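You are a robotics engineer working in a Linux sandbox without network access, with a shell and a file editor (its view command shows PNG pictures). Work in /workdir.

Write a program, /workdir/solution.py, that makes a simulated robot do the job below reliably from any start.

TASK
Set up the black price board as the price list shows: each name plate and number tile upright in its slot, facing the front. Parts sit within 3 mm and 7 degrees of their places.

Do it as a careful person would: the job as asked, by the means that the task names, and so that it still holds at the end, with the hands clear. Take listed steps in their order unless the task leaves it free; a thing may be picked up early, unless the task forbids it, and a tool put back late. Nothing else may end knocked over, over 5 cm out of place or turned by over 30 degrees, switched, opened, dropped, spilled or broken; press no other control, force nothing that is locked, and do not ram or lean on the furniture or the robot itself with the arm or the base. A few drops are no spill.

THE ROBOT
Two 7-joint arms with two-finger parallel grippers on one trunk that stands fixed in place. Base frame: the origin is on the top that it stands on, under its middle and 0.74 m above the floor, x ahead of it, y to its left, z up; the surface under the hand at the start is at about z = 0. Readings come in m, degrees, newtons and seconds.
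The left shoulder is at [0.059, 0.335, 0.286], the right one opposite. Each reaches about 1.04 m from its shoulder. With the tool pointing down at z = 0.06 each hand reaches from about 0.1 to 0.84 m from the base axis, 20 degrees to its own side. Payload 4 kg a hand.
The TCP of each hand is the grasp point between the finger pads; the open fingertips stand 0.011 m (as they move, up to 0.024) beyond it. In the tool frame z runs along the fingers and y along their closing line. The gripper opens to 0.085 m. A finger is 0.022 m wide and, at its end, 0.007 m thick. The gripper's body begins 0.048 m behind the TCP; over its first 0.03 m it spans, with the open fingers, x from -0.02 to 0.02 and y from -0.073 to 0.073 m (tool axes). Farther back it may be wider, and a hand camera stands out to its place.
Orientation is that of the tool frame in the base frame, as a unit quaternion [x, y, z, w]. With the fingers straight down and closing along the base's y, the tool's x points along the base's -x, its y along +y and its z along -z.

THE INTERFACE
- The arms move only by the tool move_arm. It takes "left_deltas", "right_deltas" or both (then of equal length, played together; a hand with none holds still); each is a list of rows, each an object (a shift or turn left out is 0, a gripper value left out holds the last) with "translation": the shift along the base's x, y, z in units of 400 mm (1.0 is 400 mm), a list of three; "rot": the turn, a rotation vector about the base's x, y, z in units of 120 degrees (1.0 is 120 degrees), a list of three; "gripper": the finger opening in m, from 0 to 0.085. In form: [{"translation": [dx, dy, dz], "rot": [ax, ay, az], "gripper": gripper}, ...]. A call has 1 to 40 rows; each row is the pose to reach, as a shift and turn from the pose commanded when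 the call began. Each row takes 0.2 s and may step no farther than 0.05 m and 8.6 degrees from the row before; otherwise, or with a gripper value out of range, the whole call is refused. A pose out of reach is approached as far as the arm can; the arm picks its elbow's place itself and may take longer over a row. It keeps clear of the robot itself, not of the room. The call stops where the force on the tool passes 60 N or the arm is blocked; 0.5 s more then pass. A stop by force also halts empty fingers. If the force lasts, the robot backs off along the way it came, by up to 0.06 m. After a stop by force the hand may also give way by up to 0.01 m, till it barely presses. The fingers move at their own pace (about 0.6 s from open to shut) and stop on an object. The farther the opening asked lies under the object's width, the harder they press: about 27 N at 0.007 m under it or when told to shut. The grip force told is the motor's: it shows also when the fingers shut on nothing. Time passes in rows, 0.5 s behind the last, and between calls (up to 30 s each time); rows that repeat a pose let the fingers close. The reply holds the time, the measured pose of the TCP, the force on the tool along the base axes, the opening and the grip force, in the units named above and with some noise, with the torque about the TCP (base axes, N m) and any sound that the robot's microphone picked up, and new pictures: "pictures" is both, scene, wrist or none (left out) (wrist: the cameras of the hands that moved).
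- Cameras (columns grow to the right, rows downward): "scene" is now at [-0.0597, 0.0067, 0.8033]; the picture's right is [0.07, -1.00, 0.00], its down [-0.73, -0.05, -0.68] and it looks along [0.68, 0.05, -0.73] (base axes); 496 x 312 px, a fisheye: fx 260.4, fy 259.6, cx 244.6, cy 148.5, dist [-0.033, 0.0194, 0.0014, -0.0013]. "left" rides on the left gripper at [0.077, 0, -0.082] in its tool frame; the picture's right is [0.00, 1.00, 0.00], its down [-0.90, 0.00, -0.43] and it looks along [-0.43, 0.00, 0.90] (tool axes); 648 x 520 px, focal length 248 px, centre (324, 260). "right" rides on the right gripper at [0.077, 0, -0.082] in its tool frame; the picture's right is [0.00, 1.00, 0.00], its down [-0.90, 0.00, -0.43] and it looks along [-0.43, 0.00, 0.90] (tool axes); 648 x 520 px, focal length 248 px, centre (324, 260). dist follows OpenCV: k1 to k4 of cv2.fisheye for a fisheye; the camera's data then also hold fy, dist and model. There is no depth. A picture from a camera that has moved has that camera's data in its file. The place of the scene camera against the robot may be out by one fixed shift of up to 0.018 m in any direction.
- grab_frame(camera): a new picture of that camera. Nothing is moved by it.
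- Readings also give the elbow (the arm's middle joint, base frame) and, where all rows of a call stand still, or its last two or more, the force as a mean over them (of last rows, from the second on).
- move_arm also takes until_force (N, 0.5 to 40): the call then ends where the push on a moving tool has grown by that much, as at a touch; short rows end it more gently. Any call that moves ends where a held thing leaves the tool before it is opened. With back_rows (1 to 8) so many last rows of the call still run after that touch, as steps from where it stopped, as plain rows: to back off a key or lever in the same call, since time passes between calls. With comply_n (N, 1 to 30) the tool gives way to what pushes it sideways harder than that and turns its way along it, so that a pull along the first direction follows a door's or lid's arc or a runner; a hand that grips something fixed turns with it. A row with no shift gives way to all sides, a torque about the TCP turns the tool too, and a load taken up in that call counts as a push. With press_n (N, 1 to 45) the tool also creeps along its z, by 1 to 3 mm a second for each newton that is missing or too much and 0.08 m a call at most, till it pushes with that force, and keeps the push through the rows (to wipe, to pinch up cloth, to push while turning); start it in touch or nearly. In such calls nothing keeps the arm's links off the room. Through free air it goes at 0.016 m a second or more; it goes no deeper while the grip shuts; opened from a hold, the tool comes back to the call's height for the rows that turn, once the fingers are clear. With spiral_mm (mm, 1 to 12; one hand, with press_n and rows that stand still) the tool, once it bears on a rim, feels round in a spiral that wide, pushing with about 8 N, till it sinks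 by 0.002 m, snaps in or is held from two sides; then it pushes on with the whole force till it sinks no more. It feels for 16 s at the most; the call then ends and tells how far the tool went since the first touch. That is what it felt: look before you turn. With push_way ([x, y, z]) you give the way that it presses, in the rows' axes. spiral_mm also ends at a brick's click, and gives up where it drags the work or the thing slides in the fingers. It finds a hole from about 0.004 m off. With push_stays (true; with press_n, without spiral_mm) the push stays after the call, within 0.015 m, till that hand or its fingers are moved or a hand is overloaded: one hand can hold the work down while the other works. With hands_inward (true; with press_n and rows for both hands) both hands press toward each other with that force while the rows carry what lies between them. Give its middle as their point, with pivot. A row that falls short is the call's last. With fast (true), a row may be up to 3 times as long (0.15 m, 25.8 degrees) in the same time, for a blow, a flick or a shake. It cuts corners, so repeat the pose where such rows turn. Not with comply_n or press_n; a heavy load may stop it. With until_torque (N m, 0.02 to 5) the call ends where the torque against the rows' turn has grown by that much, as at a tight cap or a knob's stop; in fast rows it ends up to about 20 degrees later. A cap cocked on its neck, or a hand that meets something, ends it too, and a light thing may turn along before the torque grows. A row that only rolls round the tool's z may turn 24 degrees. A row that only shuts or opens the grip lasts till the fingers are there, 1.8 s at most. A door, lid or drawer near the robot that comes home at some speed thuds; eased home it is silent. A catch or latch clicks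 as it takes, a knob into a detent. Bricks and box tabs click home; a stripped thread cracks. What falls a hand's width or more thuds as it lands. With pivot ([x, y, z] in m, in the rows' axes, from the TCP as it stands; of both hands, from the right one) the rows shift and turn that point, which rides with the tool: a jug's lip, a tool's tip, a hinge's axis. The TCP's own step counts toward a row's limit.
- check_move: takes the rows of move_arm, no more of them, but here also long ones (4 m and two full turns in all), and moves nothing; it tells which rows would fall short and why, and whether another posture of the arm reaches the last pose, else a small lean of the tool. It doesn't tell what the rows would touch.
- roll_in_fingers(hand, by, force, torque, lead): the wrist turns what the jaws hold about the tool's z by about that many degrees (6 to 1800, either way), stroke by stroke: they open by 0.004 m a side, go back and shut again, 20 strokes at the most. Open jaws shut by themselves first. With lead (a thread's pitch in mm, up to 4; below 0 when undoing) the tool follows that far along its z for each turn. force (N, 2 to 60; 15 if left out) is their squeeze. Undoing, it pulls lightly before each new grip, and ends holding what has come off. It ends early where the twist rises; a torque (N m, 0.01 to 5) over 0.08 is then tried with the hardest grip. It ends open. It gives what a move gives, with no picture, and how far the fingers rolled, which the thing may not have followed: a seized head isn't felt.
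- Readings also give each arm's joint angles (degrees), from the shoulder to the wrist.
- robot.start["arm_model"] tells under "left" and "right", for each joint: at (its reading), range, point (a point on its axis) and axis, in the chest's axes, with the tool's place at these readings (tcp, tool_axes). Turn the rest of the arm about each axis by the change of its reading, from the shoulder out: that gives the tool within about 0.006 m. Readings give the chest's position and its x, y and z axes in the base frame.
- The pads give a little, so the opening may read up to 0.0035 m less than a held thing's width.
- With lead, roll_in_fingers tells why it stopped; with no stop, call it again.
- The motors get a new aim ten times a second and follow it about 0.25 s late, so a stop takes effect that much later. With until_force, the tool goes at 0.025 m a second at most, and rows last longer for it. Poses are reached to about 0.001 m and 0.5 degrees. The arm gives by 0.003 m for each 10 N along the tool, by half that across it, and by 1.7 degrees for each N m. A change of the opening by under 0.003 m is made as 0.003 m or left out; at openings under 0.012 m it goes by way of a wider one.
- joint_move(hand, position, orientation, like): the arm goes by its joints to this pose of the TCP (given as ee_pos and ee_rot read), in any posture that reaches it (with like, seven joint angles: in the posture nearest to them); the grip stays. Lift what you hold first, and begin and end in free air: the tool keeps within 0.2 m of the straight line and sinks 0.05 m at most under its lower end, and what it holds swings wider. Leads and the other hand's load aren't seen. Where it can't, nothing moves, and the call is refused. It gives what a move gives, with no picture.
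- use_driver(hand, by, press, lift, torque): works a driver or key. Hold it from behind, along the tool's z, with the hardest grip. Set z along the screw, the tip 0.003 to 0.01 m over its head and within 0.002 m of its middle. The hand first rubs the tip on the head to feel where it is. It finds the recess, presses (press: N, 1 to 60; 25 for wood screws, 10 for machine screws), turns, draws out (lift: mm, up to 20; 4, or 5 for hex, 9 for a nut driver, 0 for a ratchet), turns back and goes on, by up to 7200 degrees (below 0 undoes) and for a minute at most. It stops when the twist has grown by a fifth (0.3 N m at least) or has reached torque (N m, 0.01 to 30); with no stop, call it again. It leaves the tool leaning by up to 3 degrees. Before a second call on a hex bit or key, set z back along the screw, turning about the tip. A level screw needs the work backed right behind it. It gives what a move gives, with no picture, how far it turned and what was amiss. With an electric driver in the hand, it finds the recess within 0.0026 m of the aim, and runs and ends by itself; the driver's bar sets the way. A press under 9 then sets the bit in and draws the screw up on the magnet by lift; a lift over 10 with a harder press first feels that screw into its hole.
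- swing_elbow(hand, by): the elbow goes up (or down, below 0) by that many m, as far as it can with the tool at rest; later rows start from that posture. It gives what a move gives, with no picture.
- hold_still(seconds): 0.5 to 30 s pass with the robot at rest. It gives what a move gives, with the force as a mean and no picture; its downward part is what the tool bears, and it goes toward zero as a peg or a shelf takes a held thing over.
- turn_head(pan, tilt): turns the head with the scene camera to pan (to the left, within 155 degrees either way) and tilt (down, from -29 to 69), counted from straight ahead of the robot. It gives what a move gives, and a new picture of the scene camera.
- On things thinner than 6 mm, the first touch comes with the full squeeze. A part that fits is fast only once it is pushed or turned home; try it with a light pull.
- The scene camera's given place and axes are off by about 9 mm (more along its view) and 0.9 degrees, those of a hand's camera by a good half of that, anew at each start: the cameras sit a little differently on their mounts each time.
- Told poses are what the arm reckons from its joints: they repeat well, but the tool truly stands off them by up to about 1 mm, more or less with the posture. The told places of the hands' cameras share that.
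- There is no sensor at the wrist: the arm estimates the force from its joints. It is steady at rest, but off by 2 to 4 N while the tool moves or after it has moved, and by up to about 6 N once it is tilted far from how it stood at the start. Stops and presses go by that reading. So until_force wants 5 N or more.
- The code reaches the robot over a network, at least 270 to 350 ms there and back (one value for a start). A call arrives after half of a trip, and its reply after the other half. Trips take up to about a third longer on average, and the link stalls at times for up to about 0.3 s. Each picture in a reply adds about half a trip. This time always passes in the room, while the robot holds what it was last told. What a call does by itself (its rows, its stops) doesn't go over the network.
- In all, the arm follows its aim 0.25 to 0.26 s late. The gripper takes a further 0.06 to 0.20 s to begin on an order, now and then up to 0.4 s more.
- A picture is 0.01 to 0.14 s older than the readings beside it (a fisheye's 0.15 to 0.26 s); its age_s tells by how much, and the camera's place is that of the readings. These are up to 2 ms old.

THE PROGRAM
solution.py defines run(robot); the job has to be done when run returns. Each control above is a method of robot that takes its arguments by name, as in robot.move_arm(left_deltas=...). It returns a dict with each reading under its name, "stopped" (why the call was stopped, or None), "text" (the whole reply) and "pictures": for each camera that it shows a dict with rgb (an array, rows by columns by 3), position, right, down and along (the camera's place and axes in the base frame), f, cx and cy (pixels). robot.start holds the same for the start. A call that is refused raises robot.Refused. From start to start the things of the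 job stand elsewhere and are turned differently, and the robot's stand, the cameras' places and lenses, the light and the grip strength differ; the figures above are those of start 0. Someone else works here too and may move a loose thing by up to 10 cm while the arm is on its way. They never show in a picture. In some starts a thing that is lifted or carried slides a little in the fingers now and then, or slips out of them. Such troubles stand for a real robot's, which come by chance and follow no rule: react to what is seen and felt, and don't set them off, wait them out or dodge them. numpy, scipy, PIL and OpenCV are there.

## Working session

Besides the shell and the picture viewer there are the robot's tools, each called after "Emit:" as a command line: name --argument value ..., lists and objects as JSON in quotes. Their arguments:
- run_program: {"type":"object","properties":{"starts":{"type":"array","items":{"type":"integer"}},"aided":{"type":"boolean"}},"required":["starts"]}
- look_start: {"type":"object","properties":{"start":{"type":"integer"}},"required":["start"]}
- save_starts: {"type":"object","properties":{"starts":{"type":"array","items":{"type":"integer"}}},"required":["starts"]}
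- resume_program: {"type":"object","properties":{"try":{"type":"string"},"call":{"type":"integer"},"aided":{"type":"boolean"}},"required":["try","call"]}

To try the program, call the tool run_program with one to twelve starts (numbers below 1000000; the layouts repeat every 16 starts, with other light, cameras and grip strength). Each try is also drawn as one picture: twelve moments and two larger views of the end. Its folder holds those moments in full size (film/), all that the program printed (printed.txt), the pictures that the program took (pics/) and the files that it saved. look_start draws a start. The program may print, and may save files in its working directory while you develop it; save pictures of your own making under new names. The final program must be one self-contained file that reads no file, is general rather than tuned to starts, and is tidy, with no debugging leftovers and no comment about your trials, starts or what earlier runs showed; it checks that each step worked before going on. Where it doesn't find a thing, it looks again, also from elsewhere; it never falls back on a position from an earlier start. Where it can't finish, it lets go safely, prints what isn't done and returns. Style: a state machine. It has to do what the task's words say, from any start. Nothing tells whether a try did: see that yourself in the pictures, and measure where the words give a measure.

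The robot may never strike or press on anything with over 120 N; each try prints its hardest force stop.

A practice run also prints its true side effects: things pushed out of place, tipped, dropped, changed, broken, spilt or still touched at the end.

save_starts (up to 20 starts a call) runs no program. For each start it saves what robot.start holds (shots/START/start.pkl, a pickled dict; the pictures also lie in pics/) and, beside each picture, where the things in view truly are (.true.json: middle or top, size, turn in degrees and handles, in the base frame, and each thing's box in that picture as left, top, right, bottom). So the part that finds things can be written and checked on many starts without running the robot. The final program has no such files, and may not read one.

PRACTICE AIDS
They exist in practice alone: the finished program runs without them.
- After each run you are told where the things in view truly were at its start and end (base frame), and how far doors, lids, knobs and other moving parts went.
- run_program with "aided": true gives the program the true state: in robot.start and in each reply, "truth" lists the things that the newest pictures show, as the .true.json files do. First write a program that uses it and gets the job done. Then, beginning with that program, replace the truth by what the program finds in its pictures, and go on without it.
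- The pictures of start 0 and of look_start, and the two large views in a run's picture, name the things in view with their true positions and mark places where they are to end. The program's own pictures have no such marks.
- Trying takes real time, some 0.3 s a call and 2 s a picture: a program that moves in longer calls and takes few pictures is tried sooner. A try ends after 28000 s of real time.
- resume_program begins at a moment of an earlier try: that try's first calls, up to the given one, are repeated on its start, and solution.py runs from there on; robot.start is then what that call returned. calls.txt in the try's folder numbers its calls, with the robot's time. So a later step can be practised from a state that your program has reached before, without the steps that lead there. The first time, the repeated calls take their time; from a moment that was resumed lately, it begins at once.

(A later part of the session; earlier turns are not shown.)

```bash
cd /workdir/dev; cat p3_job.py; cat p9_debug.py; cat build.sh
```

```text
# ---------------------------------------------------------------- the job

SURE = 0.65  # least quality of a fit that counts as having found a thing
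LOOKOUTS = ((0.3, 0.33), (0.3, -0.33), (0.3, 0), (0.55, 0), (0.3, 0.52), (0.3, -0.52),
            (0.5, 0.3), (0.5, -0.3), (0.18, 0.18), (0.18, -0.18))


def grip_on(side, lean):
    """The tool's pose in the frame of a part that it holds by the top, camera to the left (0) or right (180)."""
    return frame((0, 0, TALL / 2 - 0.01), (0, lean, 0)) @ frame((0, 0, 0.012), (0, 0, side)) @ DOWN


def eye(place, toward, yaw):
    """The tool's pose with the camera at this place and the fingers pointing this way."""
    swing = np.cross((0, 0, -1), unit(toward))
    turned = frame(turn=unit(swing) * np.degrees(np.arcsin(norm(swing)))) @ frame(turn=(0, 0, yaw)) @ DOWN
    return frame(place) @ turned @ frame(-MOUNT[:3, 3])


@dataclass(eq=False)
class Transfer:
    """A part's way from its rack to the board."""
    source: Slot
    target: Slot
    arm: Arm = None
    grip: np.ndarray = None
    failures: int = 0

    def tool_at(self, slot, shift=(0, 0, 0)):
        """The tool's pose with the part seated in this slot, or so far off its seat."""
        return slot.stand.pose @ frame(shift) @ slot.seat @ self.grip

    def seated(self):
        return self.arm.pose[2, 3] - self.tool_at(self.target)[2, 3] < DEPTH / 3


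class State(Enum):
    SURVEY = auto()
    CALIBRATE = auto()
    READ = auto()
    CHOOSE = auto()
    APPROACH = auto()
    PICK = auto()
    CARRY = auto()
    AIM = auto()
    INSERT = auto()
    RELEASE = auto()
    INSPECT = auto()
    DONE = auto()


class Job:
    """Each state has a method of its name, which checks its step and returns the next state."""

    def __init__(self, robot):
        self.robot = robot
        self.arms = [Arm(robot, "left"), Arm(robot, "right")]
        self.things = self.board, self.number_rack, self.plate_rack, self.price_list = new_things()
        self.wanted = {}
        self.queue = []
        self.transfer = None
        self.failures = 0

    def run(self):
        state = State.SURVEY
        while state is not State.DONE:
            try:
                state = getattr(self, state.name.lower())()
            except (Trouble, self.robot.Refused) as trouble:
                print(f"{state.name}: {trouble}")
                state = self.recover(state)
        for arm in self.arms:
            self.park(arm)

    def recover(self, state):
        self.failures += 1
        if self.failures > 6:
            return State.DONE
        if state in (State.SURVEY, State.CALIBRATE, State.READ, State.INSPECT):
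            return state
        arm = self.transfer.arm
        if state in (State.APPROACH, State.PICK):
            arm.set_grip(OPEN)
            return State.APPROACH
        if state is not State.RELEASE and self.holds(arm):
            return State.CARRY
        arm.set_grip(OPEN)
        return State.CHOOSE

    # ---- moving about

    def list_clearance(self, tool):
        """How far the hand, with a part in it, stays off the price list."""
        if self.price_list.pose is None:
            return tool[2, 3] - 0.33
        x, _, z = lowest = apply(inv(self.price_list.pose), tool[:3, 3] - (0, 0, 0.06))
        return max(abs(x) - 0.28, apply(inv(PriceList.CARD), lowest)[2] - 0.07, z - 0.27)

    def travel(self, arm, goal, height=PASS):
        """Rise clear of the stands and go to a pose above them, arching over the price list."""
        arm.rise(height)
        turn = arm.turn_between(arm.pose, goal, arm.roll)
        enough = min(0.02, self.list_clearance(arm.pose), self.list_clearance(goal)) - 0.005
        for arch in (0, 0.04, 0.08, 0.12, 0.16):
            poses = course(arm.pose, goal, turn, arch=arch)
            if min(map(self.list_clearance, poses)) >= enough:
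                break
        arm.play(poses)
        arm.expect(goal)

    def park(self, arm):
        goal = frame((0.2, arm.sign * 0.64, 0.36), (0, 0, -arm.sign * 115)) @ DOWN
        if gap(arm.pose, goal)[0] > 0.02:
            self.travel(arm, goal)

    def make_room(self, arm):
        for other in self.arms:
            if other is not arm:
                self.park(other)

    @staticmethod
    def holds(arm):
        return abs(arm.width - THICK) < 0.0036

    # ---- looking

    def look_at(self, middle, size, slant, distance, arms=None):
        """Look at a level rectangle from this far, the line of sight slanting by this (x, y) from the vertical."""
        toward = unit(np.array([*slant, -1.0]))
        place = middle[:3, 3] - distance * toward
        points = grid(*np.outer(size, np.linspace(-0.5, 0.5, 4)), [0])
        choices = []
        for arm, yaw, share in itertools.product(arms or self.arms, range(0, 360, 15), (0, 0.5, 1)):
            tool, view = eye(place, toward * (share, share, 1), yaw), arm.view
            pixels = view.project(view.tool @ inv(tool) @ middle, points)
            hidden = 1 - view.nearest(view.free, pixels).mean()
            low = max(0, PASS - tool[2, 3], -self.list_clearance(tool))
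            way = gap(arm.pose, tool) @ (0.2, 0.0005)
            choices.append((arm.strain(tool) + 3 * hidden + 50 * low + way, arm, at_least(tool, PASS)))
        for _, arm, tool in sorted(choices, key=lambda choice: choice[0])[:12]:
            self.make_room(arm)
            if arm.can_follow(at_least(arm.pose, PASS), tool):
                self.travel(arm, tool)
                arm.look()
                break
        return arm

    def sight(self, arm, thing):
        """Renew a thing's pose from the arm's last picture. Tells whether it shows there."""
        model, fits = thing.model(), []
        if thing.pose is not None:
            fits.append(track(arm.view, model, thing.pose, arm.calibrated))
            if fits[0].quality > (0.5 if np.all(gap(fits[0].pose, thing.pose) < (0.003, 1)) else 0.8):
                thing.pose = fits[0].pose
                return True
        fits += filter(None, [search(arm.view, model, arm.calibrated)])
        best = max(fits, key=lambda found: found.quality, default=None)
        if best is None or best.quality < SURE:
            return False
        thing.pose = best.pose
        return True

    def locate(self, thing, arms=None):
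        """Look for a thing from high up: where it was last seen, and then all over the table."""
        last = [] if thing.pose is None else [thing.pose[:2, 3]]
        for x, y in last + list(LOOKOUTS):
            arm = self.look_at(frame((x, y, 0.05)), (0.3, 0.3), (0.4 * (x > 0.45), 0), 0.45, arms)
            for other in self.things:
                if other.pose is None and other is not thing:
                    self.sight(arm, other)
            if self.sight(arm, thing):
                return
        raise Trouble(f"the {thing.name} is not to be seen")

    def front_views(self, thing, height, size, distance):
        """Pictures of a thing's front, each from elsewhere."""
        for slant in ((0, 0.65), (0.3, 0.55), (-0.3, 0.55), (0, 0.45), (0, 0.85)):
            middle = raised(level(thing.pose), height)
            arm = self.look_at(middle, size, middle[:2, :2] @ slant, distance)
            if self.sight(arm, thing):
                yield arm.view
            else:
                self.locate(thing)

    def part_fit(self, view, guess, width, spread):
        """Fit a part near this pose; spread: how far it may be off along its x and z, and turned about its y."""
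        model, (along, up, turn) = part_model(width), spread
        steps = np.linspace(-2, 2, 25)
        start = sweep(view, model, guess, grid([0], steps * 0.0012, [0], [0], [0], [0]), False)
        start = sweep(view, model, start, grid(steps * along, [0], steps * up, [0], steps * turn, [0]), False)
        return fit(view, model, guess, (along, 0.002, up, 0.5, turn, 0.5), start, False, (2.5, 2, 2))

    def held_part(self, view):
        """The pose of the part in the fingers: near where it was, unless it has slid."""
        guess, width = view.tool @ inv(self.transfer.grip), self.transfer.target.width
        near, far = (self.part_fit(view, guess, width, spread) for spread in ((0.0007, 0.0003, 0.25), (0.005, 0.005, 6)))
        found = far if far.quality > near.quality + 0.15 else near
        if found.quality < 0.4:
            raise Trouble("the part does not show between the fingers")
        return found.pose

    # ---- the states

    def survey(self):
        for arm, thing in itertools.product(self.arms, self.things):
            if thing.pose is None:
                self.sight(arm, thing)
        for arm in self.arms:
            arm.set_grip(OPEN)
        for thing in reversed(self.things):
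            if thing.pose is None:
                self.locate(thing)
        return State.CALIBRATE

    def calibrate(self):
        """Find how each camera sits on its hand, from pictures of the board in several postures."""
        for arm in self.arms:
            if arm.calibrated:
                continue
            self.make_room(arm)
            sightings = []
            for roll, along, lean in ((-100, 0.06, 0), (-50, -0.06, 18), (0, 0, 0), (50, 0.06, 18), (100, -0.06, 0)):
                middle = apply(self.board.pose, (along, 0, 0.05))
                outward = unit((middle - arm.shoulder) * (1, 1, 0))
                choices = []
                for tilt in (lean, lean + 15, -lean):
                    toward = outward * np.sin(np.radians(tilt)) - (0, 0, np.cos(np.radians(tilt)))
                    yaw = 180 + np.degrees(np.arctan2(outward[1], outward[0])) + roll
                    choices.append(at_least(eye(middle - 0.26 * toward, toward, yaw), PASS))
                tool = min(choices, key=lambda tool: arm.strain(tool) - 50 * min(0, self.list_clearance(tool)))
                if not arm.can_follow(tool):
                    continue
                self.travel(arm, tool)
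                arm.look()
                if self.sight(arm, self.board):
                    sightings.append((arm.view, self.board.pose))
                else:
                    self.locate(self.board, [arm])
                    sightings = []
            if len(sightings) < 3:
                raise Trouble(f"the {arm.side} camera has seen too little of the board")
            mount = camera_mount(sightings)
            places = [view.tool @ mount @ inv(view.camera) @ pose for view, pose in sightings]
            if any(np.any(gap(place, places[-1]) > (0.002, 0.8)) for place in places):
                raise Trouble(f"the {arm.side} camera's pictures of the board disagree")
            arm.mount, arm.calibrated, self.board.pose = mount, True, places[-1]
        return State.READ

    def read(self):
        """Match what the list shows for each slot with a part in the racks."""
        view = next(self.front_views(self.price_list, 0.14, (0.4, 0.2), 0.36), None)
        if view is None:
            raise Trouble("the price list cannot be read")
        self.wanted = {slot: listed_look(view, self.price_list.pose, slot) for slot in self.board.slots}
        self.queue = self.match(self.plate_rack) + self.match(self.number_rack)
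        return State.CHOOSE

    def match(self, rack):
        width = rack.slots[0].width
        targets = [slot for slot in self.board.slots if slot.width == width and not slot.filled]
        sources = [slot for slot in rack.slots if slot.filled]
        wanted = np.array([self.wanted[slot] for slot in targets])
        likeness = np.zeros((len(targets), len(sources)))
        for view in self.front_views(rack, 0.07, (rack.width, rack.rows * rack.run), 0.27):
            looks = np.array([part_look(view, rack.pose @ slot.seat, width) for slot in sources])
            likeness = np.maximum(likeness, wanted @ looks.T)
            rows, columns = linear_sum_assignment(likeness, maximize=True)
            chosen = likeness[rows, columns]
            if chosen.min() > 0.86 and np.all(chosen > likeness.max(1) - 0.06):
                return [Transfer(sources[column], targets[row]) for row, column in zip(rows, columns)]
        raise Trouble(f"the parts in the {rack.name} cannot be matched with the list")

    def grips(self, source, target):
        """The ways to take a part from slot to slot, easiest first: (cost, arm, grip, key poses)."""
        choices = []
        for arm, side, lean in itertools.product(self.arms, (0, 180), range(-24, 25, 8)):
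            grip = grip_on(side, lean)
            pick, place = (slot.stand.pose @ slot.seat @ grip for slot in (source, target))
            way = [at_least(pick, PASS), pick, at_least(pick, CARRY), at_least(place, CARRY), place]
            end_hidden = abs((grip @ MOUNT)[0, 3]) < source.width / 2 + 0.01
            cost = (max(map(arm.strain, way)) + 0.4 * (lean / 24) ** 2 + 0.5 * end_hidden
                    + gap(arm.pose, pick) @ (0.2, 0.0002))
            choices.append((cost, arm, grip, way))
        return sorted(choices, key=lambda choice: choice[0])

    def choose(self):
        """Take up the next part. If no one grip suits both ends of its way, it stops over in a free slot."""
        if not self.queue:
            return State.INSPECT
        transfer = self.transfer = self.queue.pop(0)
        source, target = transfer.source, transfer.target
        costs = {target: self.grips(source, target)[0][0] - 0.7}
        for slot in self.board.slots:
            if costs[target] > 0.2 and slot is not target and slot.width == target.width and not slot.filled:
                costs[slot] = max(self.grips(source, slot)[0][0], self.grips(slot, target)[0][0])
        transfer.target = min(costs, key=costs.get)
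        if transfer.target is not target:
            self.queue.insert(0, Transfer(transfer.target, target))
        return State.APPROACH

    def plan_grip(self):
        transfer = self.transfer
        for _, transfer.arm, transfer.grip, way in self.grips(transfer.source, transfer.target)[:12]:
            self.make_room(transfer.arm)
            if transfer.arm.can_follow(at_least(transfer.arm.pose, PASS), *way):
                return
        raise Trouble("no hand reaches both the part and its slot")

    def approach(self):
        """Bring a hand above the part and see that the rack still stands there."""
        self.plan_grip()
        arm, source = self.transfer.arm, self.transfer.source
        self.travel(arm, at_least(self.transfer.tool_at(source), PASS))
        arm.look()
        if not self.sight(arm, source.stand):
            self.locate(source.stand)
            raise Trouble(f"the {source.stand.name} was not where it had been")
        if np.any(gap(arm.pose, at_least(self.transfer.tool_at(source), PASS)) > (0.008, 3)):
            return State.APPROACH
        return State.PICK

    def pick(self):
        transfer = self.transfer
        arm, source = transfer.arm, transfer.source
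        arm.feel_to(transfer.tool_at(source, (0, 0, 0.03)))
        arm.look()
        if not self.sight(arm, source.stand):
            raise Trouble(f"the {source.stand.name} was not where it had been")
        arm.expect(transfer.tool_at(source, (0, 0, 0.03)))
        if not arm.feel_to(transfer.tool_at(source)):
            raise Trouble("the fingers met something above the part")
        arm.expect(transfer.tool_at(source))
        transfer.grip = inv(source.stand.pose @ source.seat) @ arm.pose
        transfer.grip = frame((0, -transfer.grip[1, 3], 0)) @ transfer.grip
        arm.set_grip(SHUT)
        if not self.holds(arm):
            raise Trouble("the fingers shut on no part")
        source.filled = False
        arm.play(course(arm.pose, raised(arm.pose, DEPTH + 0.004), pace=0.005))
        return State.CARRY

    def carry(self):
        """Bring the part above its slot and see that the board still stands there."""
        arm, target = self.transfer.arm, self.transfer.target
        self.travel(arm, at_least(self.transfer.tool_at(target), CARRY), CARRY)
        if not self.holds(arm):
            raise Trouble("the part has slipped out of the fingers")
        arm.look().mask(arm.pose @ inv(self.transfer.grip), (target.width + 0.003, THICK + 0.003, TALL))
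        if not self.sight(arm, target.stand):
            self.locate(target.stand, [arm])
            raise Trouble(f"the {target.stand.name} was not where it had been")
        if np.any(gap(arm.pose, at_least(self.transfer.tool_at(target), CARRY)) > (0.008, 3)):
            return State.CARRY
        return State.AIM

    def aim(self):
        """Just in front of the slot, measure both the slot and the part's place in the fingers in one picture."""
        transfer = self.transfer
        arm, target = transfer.arm, transfer.target
        before = transfer.tool_at(target, (0, -0.016, DEPTH + 0.012))
        arm.play(course(arm.pose, at_least(before, arm.pose[2, 3])))
        if not arm.feel_to(before):
            raise Trouble("the part met something above its slot")
        view = arm.look()
        part = self.held_part(view)
        view.mask(part, (target.width + 0.003, THICK + 0.003, TALL))
        if not self.sight(arm, target.stand):
            raise Trouble(f"the {target.stand.name} was not where it had been")
        arm.expect(transfer.tool_at(target, (0, -0.016, DEPTH + 0.012)))
        transfer.grip = inv(part) @ view.tool
        return State.INSERT

    def insert(self):
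        transfer = self.transfer
        arm, target = transfer.arm, transfer.target
        seat = target.stand.pose @ target.seat
        for height in (0.009, 0.007, 0.005):
            if not arm.feel_to(transfer.tool_at(target, (0, 0, DEPTH + height))):
                raise Trouble("the part met something above its slot")
            part = arm.pose @ inv(transfer.grip)
            if abs(np.radians(yaw_of(inv(seat) @ part))) * target.width / 2 < 0.00025:
                break
        foot = (0, 0, -TALL / 2)
        arm.feel_to(frame(apply(seat, foot) - apply(part, foot) - (0, 0, 0.001)) @ arm.pose, pace=0.0025, force=6)
        if not transfer.seated():
            arm.feel_round()
        if not transfer.seated() or not self.holds(arm):
            raise Trouble("the part did not go into its slot")
        return State.RELEASE

    def release(self):
        arm, target = self.transfer.arm, self.transfer.target
        arm.set_grip(OPEN)
        target.filled = True
        arm.rise(PASS)
        view = arm.look()
        self.sight(arm, target.stand)
        part = self.part_fit(view, target.stand.pose @ target.seat, target.width, (0.001, 0.0005, 0.3))
        return State.CHOOSE

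    def inspect(self):
        for view in self.front_views(self.board, 0.07, (0.36, 0.18), 0.3):
            likeness = [self.wanted[slot] @ part_look(view, self.board.pose @ slot.seat, slot.width)
                        for slot in self.board.slots]
            print(np.round(likeness, 2))
            break
        return State.DONE


def run(robot):
    Job(robot).run()


# ==== DEBUG (development builds only)
import time as _time
np.set_printoptions(precision=2, suppress=True, linewidth=200)
_log = open("debug.txt", "w")
def _say(*a):
    print(*a, file=_log, flush=True)
def _mm(p):
    s = shift_and_turn(p); return np.r_[s[:3] * 1000, s[3:]]
class _Spy:
    def __init__(s, robot):
        s.r, s.start, s.Refused, s.n, s.truth = robot, robot.start, robot.Refused, 0, {}; s.pics = []
    def __getattr__(s, name):
        def call(**kw):
            out = getattr(s.r, name)(**kw); s.n += 1
            side = [h for h in ("left", "right") if h + "_deltas" in kw or kw.get("hand") == h]
            if name == "check_move": _say(f"  #{s.n} check", side, out["text"][:200].replace("\n", " | "))
            elif name == "grab_frame":
                s.pics.append((s.n, kw["camera"], {k: v for k, v in out.items() if k not in ("pictures", "text")})); _say(f"  #{s.n} pic", kw["camera"], len(s.pics)); s.truth = {t["name"]: t for t in out.get("truth", [])}
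            else:
                for h in side:
                    _say(f"  #{s.n} t={out['time_s']}", name[:4], h, len(kw.get(h + "_deltas", [])), out[h + "_ee_pos"], "w", out[h + "_width"], "F", out[h + "_contact_force"], "j", np.round(out[h + "_joint angles"]).astype(int), (out["stopped"] or "")[:150], [f"{k}: {v}" for k, v in out.items() if "sound" in k or "heard" in k or "micro" in k] or "")
            return out
        return call
def _wrap(owner, name, after):
    old = getattr(owner, name) if not isinstance(owner, dict) else owner[name]
    def new(*a, **k):
        out = old(*a, **k); after(out, *a, **k); return out
    if isinstance(owner, dict): owner[name] = new
    else: setattr(owner, name, new)
_G = globals()
_wrap(_G, "track", lambda f, *a, **k: _fits.append(f.quality))
_fits = []
def _after_sight(ok, job, arm, thing):
    t = job.robot.truth.get(thing.name); e = ""
    if t and ok: e = _mm(inv(frame((*t["centre"][:2], 0), (0, 0, t["yaw"]))) @ thing.pose)
    _say("   sight", thing.name, ok, f"q0={_fits[0]:.2f} qmax={max(_fits):.2f} n={len(_fits)}" if _fits else "", np.r_[thing.pose[:2, 3] * 1000, yaw_of(thing.pose)] if ok else "", e); _fits.clear()
_wrap(Job, "sight", _after_sight)
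_wrap(Job, "part_fit", lambda f, job, view, guess, *a, **k: _say("   part q=%.2f" % f.quality, f.matched.sum(), len(f.marks), _mm(inv(guess) @ f.pose)))
_wrap(_G, "camera_mount", lambda e, S: _say("   mount", _mm(inv(MOUNT) @ e), "resid", np.array([gap(v.tool @ e @ inv(v.camera) @ p, S[-1][0].tool @ e @ inv(S[-1][0].camera) @ S[-1][1]) * (1000, 1) for v, p in S]).ravel()))
_wrap(_G, "linear_sum_assignment", lambda o, m, **k: _say("   chosen", o[1], m[o], "\n   runner", np.array([np.delete(r, c).max() for r, c in zip(m, o[1])])))
_wrap(Arm, "feel_to", lambda ok, arm, goal, **k: _say("      err", (arm.pose - goal)[:3, 3] * 1000, _mm(arm.pose @ inv(goal))[3:]))
_wrap(Arm, "feel_round", lambda o, arm: _say("   SPIRAL", [l for l in arm.reading["text"].split("\n") if "first touch" in l or "stopped" in l]))
_wrap(Job, "plan_grip", lambda o, job: _say("   grip", job.transfer.arm.side, _mm(job.transfer.grip @ DOWN)))
for _s in State:
    if hasattr(Job, _s.name.lower()):
        def _mk(old, s=_s):
            def new(job):
                t = job.transfer
                _say(s.name, f"cpu={_time.process_time():.0f}", (t.source.row, t.source.x, "->", t.target.row, t.target.x) if t and s.name == "APPROACH" else "")
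                try: return old(job)
                except Exception as e: _say("TROUBLE", s.name, repr(e)[:300]); raise
            return new
        setattr(Job, _s.name.lower(), _mk(getattr(Job, _s.name.lower())))
def run(robot):
    import pickle
    spy = _Spy(robot); job = Job(spy)
    try: job.run()
    finally: pickle.dump(dict(pics=spy.pics, mounts={a.side: a.mount for a in job.arms}), open("log.pkl", "wb"))
#!/bin/sh
# build.sh [final]
cd /workdir/dev
cat p1_vision.py p2_arm.py p3_job.py > sol.py
if [ "$1" = final ]; then cp sol.py ../solution.py; else cat sol.py p9_debug.py > ../solution.py; fi
python3 -m py_compile ../solution.py && wc -l ../solution.py
```

Emit:
run_program --starts '[0,4,10,11]' --aided true

```text
start 0: the program ran to its end; ended at 405 s after 221 calls; force stops 0; side effects: price digit0 is still touched; picture: runs/010_start0/film.png
truly, at the start (base frame, m): price board middle [0.347, -0.071, 0.062], turned -93.0 degrees; number zero tile middle [0.179, 0.314, 0.04], turned -58.0 degrees; number two tile middle [0.265, 0.177, 0.04], turned -58.0 degrees; number three tile middle [0.228, 0.345, 0.07], turned -58.0 degrees; number four tile middle [0.256, 0.299, 0.07], turned -58.0 degrees; number five tile middle [0.285, 0.253, 0.07], turned -58.0 degrees; number five tile middle [0.314, 0.208, 0.07], turned -58.0 degrees; number seven tile middle [0.306, 0.33, 0.1], turned -58.0 degrees; number eight tile middle [0.334, 0.284, 0.1], turned -58.0 degrees; number nine tile middle [0.363, 0.238, 0.1], turned -58.0 degrees; feta name plate middle [0.421, -0.387, 0.092], turned -90.0 degrees; gouda name plate middle [0.473, -0.387, 0.118], turned -90.0 degrees; brie name plate middle [0.317, -0.386, 0.04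], turned -90.0 degrees; number six tile middle [0.277, 0.376, 0.1], turned -58.0 degrees; number rack middle [0.271, 0.276, 0.042], turned -58.0 degrees; number one tile middle [0.236, 0.222, 0.04], turned -58.0 degrees
truly, at the end (base frame, m): price board middle [0.347, -0.071, 0.062], turned -93.0 degrees; number zero tile middle [0.201, -0.639, 0.329], turned -65.0 degrees; number two tile middle [0.265, 0.177, 0.04], turned -58.0 degrees; number three tile middle [0.285, -0.146, 0.04], turned -93.0 degrees; number four tile middle [0.256, 0.299, 0.07], turned -58.0 degrees; number five tile middle [0.288, -0.086, 0.04], turned -93.0 degrees; number five tile middle [0.314, 0.208, 0.07], turned -58.0 degrees; number seven tile middle [0.306, 0.33, 0.1], turned -58.0 degrees; number eight tile middle [0.334, 0.284, 0.1], turned -58.0 degrees; number nine tile middle [0.363, 0.238, 0.1], turned -58.0 degrees; feta name plate middle [0.294, 0.031, 0.04], turned -93.0 degrees; gouda name plate middle [0.352, 0.028, 0.07], turned -93.0 degrees; brie name plate middle [0.41, 0.024, 0.1], turned -93.0 degrees; number six tile middle [0.277, 0.376, 0.1], turned -58.0 degrees; edam bar middle [0.293, 0.825, 0.038], turned -90.0 degrees; cheddar bar middle [0.359, 0.825, 0.038], turned -90.0 degrees
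AIM: the price board was not where it had been
AIM: the price board was not where it had been
AIM: the price board was not where it had been
AIM: the price board was not where it had been
AIM: the price board was not where it had been
AIM: the price board was not where it had been
AIM: the price board was not where it had been

start 4: the program ran to its end; ended at 390 s after 220 calls; force stops 0; side effects: price digit4 is still touched; picture: runs/010_start4/film.png
truly, at the start (base frame, m): price board middle [0.319, 0.131, 0.062], turned -85.0 degrees; number zero tile middle [0.268, 0.602, 0.04], turned -126.0 degrees; number three tile middle [0.315, 0.568, 0.07], turned -126.0 degrees; number four tile middle [0.283, 0.524, 0.07], turned -126.0 degrees; number five tile middle [0.252, 0.481, 0.07], turned -126.0 degrees; number five tile middle [0.22, 0.437, 0.07], turned -126.0 degrees; number seven tile middle [0.33, 0.49, 0.1], turned -126.0 degrees; number eight tile middle [0.299, 0.447, 0.1], turned -126.0 degrees; number nine tile middle [0.267, 0.403, 0.1], turned -126.0 degrees; feta name plate middle [0.248, -0.164, 0.092], turned -90.0 degrees; gouda name plate middle [0.3, -0.164, 0.118], turned -90.0 degrees; brie name plate middle [0.144, -0.164, 0.04], turned -90.0 degrees; number six tile middle [0.362, 0.534, 0.1], turned -126.0 degrees; price list middle [0.589, 0.115, 0.133], turned -92.0 degrees; plate rack middle [0.222, -0.164, 0.051], turned -90.0 degrees; swiss name plate middle [0.196, -0.164, 0.066], turned -90.0 degrees
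truly, at the end (base frame, m): price board middle [0.319, 0.131, 0.062], turned -85.0 degrees; number zero tile middle [0.268, 0.602, 0.04], turned -126.0 degrees; number two tile middle [0.173, 0.471, 0.04], turned -126.0 degrees; number three tile middle [0.2, 0.641, 0.328], turned -115.0 degrees; number five tile middle [0.252, 0.481, 0.07], turned -126.0 degrees; number five tile middle [0.263, 0.109, 0.04], turned -84.0 degrees; number seven tile middle [0.33, 0.49, 0.1], turned -126.0 degrees; number eight tile middle [0.299, 0.447, 0.1], turned -126.0 degrees; number nine tile middle [0.267, 0.403, 0.1], turned -126.0 degrees; feta name plate middle [0.253, 0.224, 0.04], turned -85.0 degrees; gouda name plate middle [0.311, 0.23, 0.07], turned -85.0 degrees; brie name plate middle [0.368, 0.234, 0.1], turned -85.0 degrees; number six tile middle [0.362, 0.534, 0.1], turned -126.0 degrees; number one tile middle [0.236, 0.558, 0.04], turned -126.0 degrees; number one tile middle [0.205, 0.515, 0.04], turned -126.0 degrees; number rack middle [0.267, 0.502, 0.042], turned -126.0 degrees
CALIBRATE: the left camera has seen too little of the board
AIM: row 1 steps farther than a row can; nothing moved
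AIM: the left hand did not get where it should
AIM: the left hand did not get where it should
AIM: the left hand did not get where it should
AIM: the left hand did not get where it should
AIM: the left hand did not get where it should

start 10: the program ran to its end; ended at 640 s after 424 calls; force stops 0; side effects: none; picture: runs/010_start10/film.png
truly, at the start (base frame, m): price board middle [0.3, -0.165, 0.062], turned -94.0 degrees; number zero tile middle [0.138, 0.24, 0.04], turned -83.0 degrees; number two tile middle [0.159, 0.08, 0.04], turned -83.0 degrees; number three tile middle [0.196, 0.248, 0.07], turned -83.0 degrees; number four tile middle [0.203, 0.194, 0.07], turned -83.0 degrees; number five tile middle [0.209, 0.141, 0.07], turned -83.0 degrees; number five tile middle [0.216, 0.087, 0.07], turned -83.0 degrees; number seven tile middle [0.26, 0.201, 0.1], turned -83.0 degrees; number eight tile middle [0.267, 0.148, 0.1], turned -83.0 degrees; number nine tile middle [0.274, 0.094, 0.1], turned -83.0 degrees; feta name plate middle [0.278, -0.444, 0.092], turned -91.0 degrees; gouda name plate middle [0.33, -0.445, 0.118], turned -91.0 degrees; brie name plate middle [0.174, -0.443, 0.04], turned -91.0 degrees; price list middle [0.575, -0.262, 0.133], turned -80.0 degrees; number six tile middle [0.254, 0.255, 0.1], turned -83.0 degrees; plate rack middle [0.252, -0.444, 0.051], turned -91.0 degrees
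truly, at the end (base frame, m): price board middle [0.3, -0.165, 0.062], turned -94.0 degrees; number zero tile middle [0.235, -0.286, 0.04], turned -94.0 degrees; number two tile middle [0.296, -0.244, 0.07], turned -94.0 degrees; number three tile middle [0.238, -0.239, 0.04], turned -94.0 degrees; number four tile middle [0.203, 0.194, 0.07], turned -83.0 degrees; number five tile middle [0.293, -0.289, 0.07], turned -94.0 degrees; number five tile middle [0.242, -0.18, 0.04], turned -94.0 degrees; number seven tile middle [0.357, -0.187, 0.1], turned -94.0 degrees; number eight tile middle [0.3, -0.183, 0.07], turned -94.0 degrees; number nine tile middle [0.274, 0.094, 0.1], turned -83.0 degrees; feta name plate middle [0.249, -0.064, 0.04], turned -94.0 degrees; gouda name plate middle [0.307, -0.067, 0.07], turned -93.0 degrees; brie name plate middle [0.364, -0.072, 0.1], turned -94.0 degrees; swiss name plate middle [0.226, -0.444, 0.066], turned -91.0 degrees; cheddar bar middle [0.359, 0.725, 0.038], turned -90.0 degrees; plate rack middle [0.252, -0.444, 0.051], turned -91.0 degrees
APPROACH: the right hand did not get where it should
APPROACH: no hand reaches both the part and its slot
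APPROACH: no hand reaches both the part and its slot
APPROACH: no hand reaches both the part and its slot
APPROACH: no hand reaches both the part and its slot
APPROACH: no hand reaches both the part and its slot
APPROACH: no hand reaches both the part and its slot

start 11: the program crashed; ended at 215 s after 118 calls; force stops 0; side effects: price feta is still touched; picture: runs/010_start11/film.png
truly, at the start (base frame, m): price board middle [0.248, -0.133, 0.062], turned 2.0 degrees; number zero tile middle [0.274, 0.242, 0.04], turned -100.0 degrees; number two tile middle [0.246, 0.082, 0.04], turned -100.0 degrees; number three tile middle [0.331, 0.232, 0.07], turned -100.0 degrees; number four tile middle [0.321, 0.179, 0.07], turned -100.0 degrees; number five tile middle [0.312, 0.126, 0.07], turned -100.0 degrees; number five tile middle [0.303, 0.072, 0.07], turned -100.0 degrees; number seven tile middle [0.379, 0.169, 0.1], turned -100.0 degrees; number eight tile middle [0.369, 0.116, 0.1], turned -100.0 degrees; number nine tile middle [0.36, 0.062, 0.1], turned -100.0 degrees; feta name plate middle [0.384, -0.356, 0.092], turned -83.0 degrees; gouda name plate middle [0.436, -0.35, 0.118], turned -83.0 degrees; brie name plate middle [0.281, -0.369, 0.04], turned -83.0 degrees; number six tile middle [0.388, 0.222, 0.1], turned -100.0 degrees; price list middle [0.581, 0.021, 0.133], turned -96.0 degrees; number rack middle [0.317, 0.152, 0.042], turned -100.0 degrees
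truly, at the end (base frame, m): price board middle [0.248, -0.133, 0.062], turned 2.0 degrees; number zero tile middle [0.274, 0.242, 0.04], turned -100.0 degrees; number two tile middle [0.246, 0.082, 0.04], turned -100.0 degrees; number three tile middle [0.331, 0.232, 0.07], turned -100.0 degrees; number four tile middle [0.321, 0.179, 0.07], turned -100.0 degrees; number five tile middle [0.312, 0.126, 0.07], turned -100.0 degrees; number five tile middle [0.303, 0.072, 0.07], turned -100.0 degrees; number seven tile middle [0.379, 0.169, 0.1], turned -100.0 degrees; number eight tile middle [0.369, 0.116, 0.1], turned -100.0 degrees; number nine tile middle [0.36, 0.062, 0.1], turned -100.0 degrees; feta name plate middle [0.162, -0.266, 0.211], turned -75.0 degrees; gouda name plate middle [0.436, -0.35, 0.118], turned -83.0 degrees; brie name plate middle [0.281, -0.369, 0.04], turned -83.0 degrees; swiss name plate middle [0.333, -0.363, 0.066], turned -83.0 degrees; plate rack middle [0.359, -0.36, 0.051], turned -83.0 degrees; edam bar middle [0.293, 0.825, 0.038], turned -90.0 degrees
AIM: the price board was not where it had been
AIM: the price board was not where it had been
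AIM: the price board was not where it had been
AIM: the price board was not where it had been
AIM: the price board was not where it had been
AIM: the price board was not where it had been
AIM: the price board was not where it had been
Traceback (most recent call last):
  File "solution.py", line 1128, in run
    try: job.run()
         ~~~~~~~^^
  File "solution.py", line 731, in run
    self.park(arm)
    ~~~~~~~~~^^^^^
  File "solution.py", line 772, in park
    self.travel(arm, goal)
    ~~~~~~~~~~~^^^^^^^^^^^
  File "solution.py", line 766, in travel
    arm.play(poses)
    ~~~~~~~~^^^^^^^
  File "solution.py", line 622, in play
    self.reading = self.robot.move_arm(**{f"{self.side}_deltas": self.rows(some)}, **options)
                   ~~~~~~~~~~~~~~~~~~~^^^^^^^^^^^^^^^^^^^^^^^^^^^^^^^^^^^^^^^^^^^^^^^^^^^^^^^
  File "solution.py", line 1085, in call
    out = getattr(s.r, name)(**kw); s.n += 1
Refused: row 1 steps farther than a row can; nothing moved
```

```bash
cd /workdir/runs; for s in 0 11; do echo == $s; grep -v '^  #\|^      err' 010_start$s/debug.txt | cut -c1-160 | sed -n '/^CHOOSE/,$p' | head -150; done
```

```text
== 0
CHOOSE cpu=10 
APPROACH cpu=10 (2, 0, '->', 0, -0.098)
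   grip right [ 0.  0. 32.  0. -0.  0.]
   sight plate rack True q0=0.89 qmax=0.89 n=1 [ 394.61 -385.88  -90.31] [-1.12 -0.39 -0.27  0.06  0.42 -0.31]
PICK cpu=10 
   sight plate rack True q0=0.83 qmax=0.83 n=1 [ 395.06 -387.26  -90.06] [ 0.26  0.06 -0.04  0.05  0.04 -0.06]
CARRY cpu=10 
   sight price board True q0=0.93 qmax=0.93 n=1 [347.11 -70.63 -93.04] [-0.38  0.09  0.27 -0.08  0.04 -0.04]
AIM cpu=10 
   part q=0.78 69 77 [-0.23 -0.18  0.02 -0.06 -0.08 -0.24]
   part q=0.78 69 77 [-0.23 -0.18  0.01 -0.06 -0.09 -0.24]
   sight price board True q0=0.81 qmax=0.81 n=1 [346.67 -70.42 -93.04] [-0.56 -0.36  0.65  0.06  0.01 -0.04]
INSERT cpu=11 
RELEASE cpu=11 
   sight price board True q0=0.84 qmax=0.84 n=1 [346.55 -70.66 -92.97] [-0.31 -0.47 -0.07 -0.04  0.06  0.03]
   part q=0.91 78 78 [ 0.02 -0.71 -0.34 -0.37 -0.28  0.13]
CHOOSE cpu=11 
APPROACH cpu=11 (3, 0, '->', 1, -0.098)
   grip right [ 0.  0. 32.  0. -0.  0.]
   sight plate rack True q0=0.90 qmax=0.90 n=1 [ 395.25 -386.92  -90.22] [-0.08  0.25  0.01  0.13  0.09 -0.22]
PICK cpu=11 
   sight plate rack True q0=0.89 qmax=0.89 n=1 [ 394.9  -387.42  -90.17] [ 0.42 -0.1   0.15  0.04  0.03 -0.17]
CARRY cpu=11 
   sight price board True q0=0.92 qmax=0.92 n=1 [347.23 -71.41 -92.96] [ 0.4   0.25 -0.72 -0.16 -0.06  0.04]
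AIM cpu=11 
   part q=0.82 71 77 [-0.5  -0.02 -0.08  0.2  -0.46  0.15]
   part q=0.82 71 77 [-0.45 -0.02 -0.19  0.2  -0.58  0.15]
   sight price board True q0=0.81 qmax=0.81 n=1 [347.43 -70.6  -92.93] [-0.42  0.41  0.38  0.12  0.05  0.07]
INSERT cpu=12 
RELEASE cpu=12 
   sight price board True q0=0.84 qmax=0.84 n=1 [346.84 -70.94 -92.92] [-0.05 -0.16 -0.19 -0.14  0.06  0.08]
   part q=0.79 74 78 [-0.33 -0.34  0.67 -0.36 -0.11  0.29]
CHOOSE cpu=12 
APPROACH cpu=12 (0, 0, '->', 2, -0.098)
   grip right [  3.31   0.    31.54  25.05   0.   178.25]
   sight plate rack True q0=0.81 qmax=0.81 n=1 [ 395.19 -386.63  -90.16] [-0.37  0.19 -0.24  0.12  0.11 -0.16]
PICK cpu=12 
   sight plate rack True q0=0.58 qmax=0.58 n=1 [ 395.17 -386.35  -90.07] [-0.65  0.17 -0.44  0.07 -0.01 -0.07]
CARRY cpu=12 
   sight price board True q0=0.92 qmax=0.92 n=1 [347.29 -69.91 -92.85] [-1.1   0.24 -0.23 -0.18  0.12  0.15]
AIM cpu=12 
   part q=0.69 63 77 [-0.79  0.26  0.01  0.18  0.41  0.5 ]
   part q=0.73 65 77 [-0.91  0.27  0.31  0.17  0.01  0.48]
   sight price board True q0=0.81 qmax=0.81 n=1 [346.93 -70.57 -92.85] [-0.43 -0.09 -0.55 -0.36 -0.01  0.15]
INSERT cpu=12 
RELEASE cpu=12 
   sight price board True q0=0.89 qmax=0.89 n=1 [347.28 -70.47 -92.96] [-0.54  0.25 -0.53 -0.04 -0.08  0.04]
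   part q=0.47 63 77 [-0.03 -0.05  0.55  0.02  0.05  0.04]
CHOOSE cpu=13 
APPROACH cpu=13 (1, 0.027, '->', 0, 0.018)
   grip right [  1.67   0.    31.88  12.56   0.   179.56]
   sight number rack True q0=0.88 qmax=0.88 n=1 [271.61 275.31 -57.7 ] [ 0.91  0.15 -1.65 -0.07 -0.18  0.3 ]
PICK cpu=13 
   sight number rack True q0=0.90 qmax=0.90 n=1 [270.94 276.31 -57.63] [-0.29  0.11 -0.18  0.02  0.03  0.37]
CARRY cpu=13 
   sight price board True q0=0.96 qmax=0.96 n=1 [347.06 -70.47 -92.91] [-0.54  0.03 -0.14 -0.06 -0.02  0.09]
AIM cpu=13 
   part q=0.63 41 45 [-1.06  0.04 -0.06 -0.12  0.23 -0.07]
   part q=0.63 41 45 [-1.42  0.04 -0.31 -0.11  0.43 -0.08]
   sight price board True q0=0.86 qmax=0.86 n=1 [347.39 -69.98 -92.79] [-1.04  0.34  0.36  0.11  0.03  0.21]
INSERT cpu=13 
RELEASE cpu=13 
   sight price board True q0=0.92 qmax=0.92 n=1 [347.66 -70.17 -92.97] [-0.87  0.61  0.27  0.11 -0.02  0.03]
   part q=0.79 44 48 [ 0.69 -0.44  0.23 -1.08  0.12  0.09]
CHOOSE cpu=13 
APPROACH cpu=13 (1, -0.081, '->', 0, 0.078)
   grip right [  1.67   0.    31.88  12.56   0.   179.56]
   sight number rack True q0=0.91 qmax=0.91 n=1 [270.52 275.89 -57.7 ] [-0.16 -0.46  0.26 -0.09 -0.1   0.3 ]
PICK cpu=14 
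   sight number rack True q0=0.85 qmax=0.85 n=1 [271.34 276.99 -57.69] [-0.66  0.81  0.03  0.09  0.11  0.31]
CARRY cpu=14 
   sight price board True q0=0.96 qmax=0.96 n=1 [347.15 -70.96 -92.87] [-0.05  0.15  0.14 -0.05  0.    0.13]
AIM cpu=14 
   part q=0.68 42 45 [-0.79 -0.02 -0.32 -0.35  0.2   0.12]
   part q=0.74 43 45 [-1.31 -0.02 -0.76 -0.35  0.33  0.11]
   sight price board True q0=0.83 qmax=0.83 n=1 [346.98 -70.72 -92.99] [-0.28 -0.03 -0.24  0.09 -0.05  0.01]
INSERT cpu=14 
RELEASE cpu=14 
   sight price board True q0=0.89 qmax=0.89 n=1 [347.96 -69.99 -92.86] [-1.06  0.9   0.32  0.14  0.11  0.14]
   part q=0.81 56 63 [ 1.09 -0.15  0.13 -0.71 -0.19 -0.13]
CHOOSE cpu=14 
APPROACH cpu=14 (0, -0.081, '->', 0, 0.124)
   grip right [  0.   0.  32.   0.  -0. 180.]
   sight number rack True q0=0.96 qmax=0.96 n=1 [271.09 276.06 -57.71] 
PICK cpu=14 
   sight number rack True q0=0.87 qmax=0.87 n=1 [271.29 276.81 -57.68] 
CARRY cpu=14 
   sight price board True q0=0.75 qmax=0.75 n=1 [346.5  -70.96 -92.63] [-0.01 -0.5   0.32 -0.12  0.05  0.37]
AIM cpu=15 
   part q=0.63 41 45 [-0.27  0.13 -0.3  -0.08  0.34 -0.05]
   part q=0.63 41 45 [-0.54  0.13 -0.59 -0.08  0.5  -0.05]
   sight price board False q0=0.34 qmax=0.34 n=9  
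TROUBLE AIM Trouble('the price board was not where it had been')
CARRY cpu=15 
   sight price board True q0=0.69 qmax=0.69 n=1 [346.78 -70.36 -92.87] [-0.63 -0.26  0.1  -0.09  0.07  0.13]
AIM cpu=15 
   part q=0.63 41 45 [-0.26  0.19 -0.3   0.06  0.3  -0.13]
   part q=0.63 41 45 [-0.53  0.19 -0.6   0.05  0.45 -0.12]
   sight price board False q0=0.41 qmax=0.41 n=9  
TROUBLE AIM Trouble('the price board was not where it had been')
CARRY cpu=16 
   sight price board True q0=0.69 qmax=0.69 n=1 [346.84 -70.4  -92.88] [-0.59 -0.19  0.2  -0.18  0.07  0.12]
AIM cpu=16 
   part q=0.68 42 45 [-0.27  0.19 -0.28  0.11  0.35 -0.08]
   part q=0.74 43 45 [-0.54  0.19 -0.56  0.11  0.53 -0.08]
   sight price board False q0=0.46 qmax=0.46 n=9  
TROUBLE AIM Trouble('the price board was not where it had been')
CARRY cpu=16 
   sight price board True q0=0.70 qmax=0.70 n=1 [346.76 -70.68 -92.76] [-0.31 -0.26 -0.21 -0.1  -0.02  0.24]
AIM cpu=17 
   part q=0.63 41 45 [-0.26  0.18 -0.27  0.08  0.31 -0.11]
   part q=0.63 41 45 [-0.52  0.19 -0.55  0.07  0.47 -0.11]
   sight price board False q0=0.32 qmax=0.32 n=9  
TROUBLE AIM Trouble('the price board was not where it had been')
CARRY cpu=17 
   sight price board True q0=0.69 qmax=0.69 n=1 [347.09 -70.01 -92.84] [-0.99  0.04  0.39 -0.06  0.05  0.16]
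AIM cpu=17 
   part q=0.68 42 45 [-0.27  0.16 -0.27  0.1   0.32 -0.02]
   part q=0.68 42 45 [-0.52  0.15 -0.53  0.09  0.47 -0.01]
   sight price board False q0=0.39 qmax=0.39 n=9  
TROUBLE AIM Trouble('the price board was not where it had been')
CARRY cpu=18 
   sight price board True q0=0.70 qmax=0.70 n=1 [346.76 -70.94 -92.81] [-0.05 -0.24 -0.18 -0.11 -0.06  0.19]
AIM cpu=18 
   part q=0.68 42 45 [-0.3   0.17 -0.3   0.08  0.29 -0.07]
   part q=0.74 43 45 [-0.57  0.17 -0.6   0.07  0.43 -0.08]
   sight price board False q0=0.24 qmax=0.24 n=9  
TROUBLE AIM Trouble('the price board was not where it had been')
CARRY cpu=18 
   sight price board True q0=0.73 qmax=0.73 n=1 [347.07 -70.35 -92.98] [-0.65  0.04  0.18 -0.11  0.07  0.02]
AIM cpu=19 
   part q=0.68 42 45 [-0.28  0.16 -0.28  0.09  0.29 -0.03]
   part q=0.68 42 45 [-0.54  0.16 -0.56  0.09  0.43 -0.02]
   sight price board False q0=0.39 qmax=0.39 n=9  
TROUBLE AIM Trouble('the price board was not where it had been')
== 11
CHOOSE cpu=10 
APPROACH cpu=10 (2, 0, '->', 2, -0.098)
   grip right [ 0.  0. 32.  0. -0.  0.]
   sight plate rack True q0=0.91 qmax=0.91 n=1 [ 358.72 -359.96  -83.03] [-0.08 -0.27  0.1  -0.    0.21 -0.03]
PICK cpu=11 
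   sight plate rack True q0=0.90 qmax=0.90 n=1 [ 358.94 -359.98  -82.93] [-0.02 -0.06  0.44  0.    0.09  0.07]
CARRY cpu=11 
   sight price board True q0=0.74 qmax=0.74 n=1 [ 247.04 -131.4     2.78] [-0.91  1.63  1.75 -0.1  -0.5   0.78]
AIM cpu=11 
   part q=0.86 73 77 [ 0.   -0.11 -0.03 -0.26 -0.28 -0.28]
   part q=0.86 73 77 [ 0.05 -0.11 -0.1  -0.26 -0.34 -0.28]
   sight price board False q0=0.50 qmax=0.50 n=9  
TROUBLE AIM Trouble('the price board was not where it had been')
CARRY cpu=12 
   sight price board True q0=0.64 qmax=0.64 n=1 [ 246.5  -132.53    2.79] [-1.48  0.52  1.91 -0.15 -0.65  0.79]
AIM cpu=12 
   part q=0.78 69 77 [-0.02 -0.17 -0.   -0.37 -0.26 -0.34]
   part q=0.80 70 77 [ 0.03 -0.17 -0.06 -0.37 -0.32 -0.34]
   sight price board False q0=0.50 qmax=0.50 n=9  
TROUBLE AIM Trouble('the price board was not where it had been')
CARRY cpu=13 
   sight price board True q0=0.55 qmax=0.55 n=1 [ 246.34 -131.6     2.76] [-1.61  1.45  1.94 -0.1  -0.69  0.76]
AIM cpu=13 
   part q=0.80 70 77 [-0.03 -0.12  0.02 -0.33 -0.26 -0.3 ]
   part q=0.80 70 77 [ 0.01 -0.12 -0.03 -0.33 -0.31 -0.29]
   sight price board False q0=0.38 qmax=0.38 n=9  
TROUBLE AIM Trouble('the price board was not where it had been')
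CARRY cpu=14 
   sight price board True q0=0.62 qmax=0.62 n=1 [ 246.54 -131.62    2.83] [-1.41  1.43  2.11 -0.14 -0.71  0.83]
AIM cpu=14 
   part q=0.82 71 77 [-0.04 -0.14  0.03 -0.39 -0.25 -0.3 ]
   part q=0.82 71 77 [-0.01 -0.14 -0.01 -0.39 -0.31 -0.3 ]
   sight price board False q0=0.42 qmax=0.42 n=9  
TROUBLE AIM Trouble('the price board was not where it had been')
CARRY cpu=15 
   sight price board True q0=0.60 qmax=0.60 n=1 [ 246.57 -131.73    2.72] [-1.39  1.32  2.2  -0.13 -0.69  0.72]
AIM cpu=15 
   part q=0.82 71 77 [-0.04 -0.12  0.   -0.33 -0.26 -0.29]
   part q=0.82 71 77 [ 0.   -0.12 -0.05 -0.34 -0.32 -0.29]
   sight price board False q0=0.40 qmax=0.40 n=9  
TROUBLE AIM Trouble('the price board was not where it had been')
CARRY cpu=16 
   sight price board True q0=0.62 qmax=0.62 n=1 [ 246.16 -131.93    2.77] [-1.8   1.14  2.16 -0.13 -0.61  0.77]
AIM cpu=16 
   part q=0.76 68 77 [-0.05 -0.14  0.02 -0.38 -0.25 -0.3 ]
   part q=0.76 68 77 [-0.01 -0.15 -0.03 -0.39 -0.3  -0.3 ]
   sight price board False q0=0.40 qmax=0.40 n=9  
TROUBLE AIM Trouble('the price board was not where it had been')
CARRY cpu=17 
   sight price board True q0=0.57 qmax=0.57 n=1 [ 246.67 -131.65    2.78] [-1.29  1.4   2.09 -0.09 -0.76  0.78]
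AIM cpu=17 
   part q=0.76 68 77 [-0.05 -0.14  0.02 -0.39 -0.25 -0.3 ]
   part q=0.76 68 77 [-0.02 -0.14 -0.03 -0.39 -0.31 -0.3 ]
   sight price board False q0=0.42 qmax=0.42 n=9  
TROUBLE AIM Trouble('the price board was not where it had been')
```

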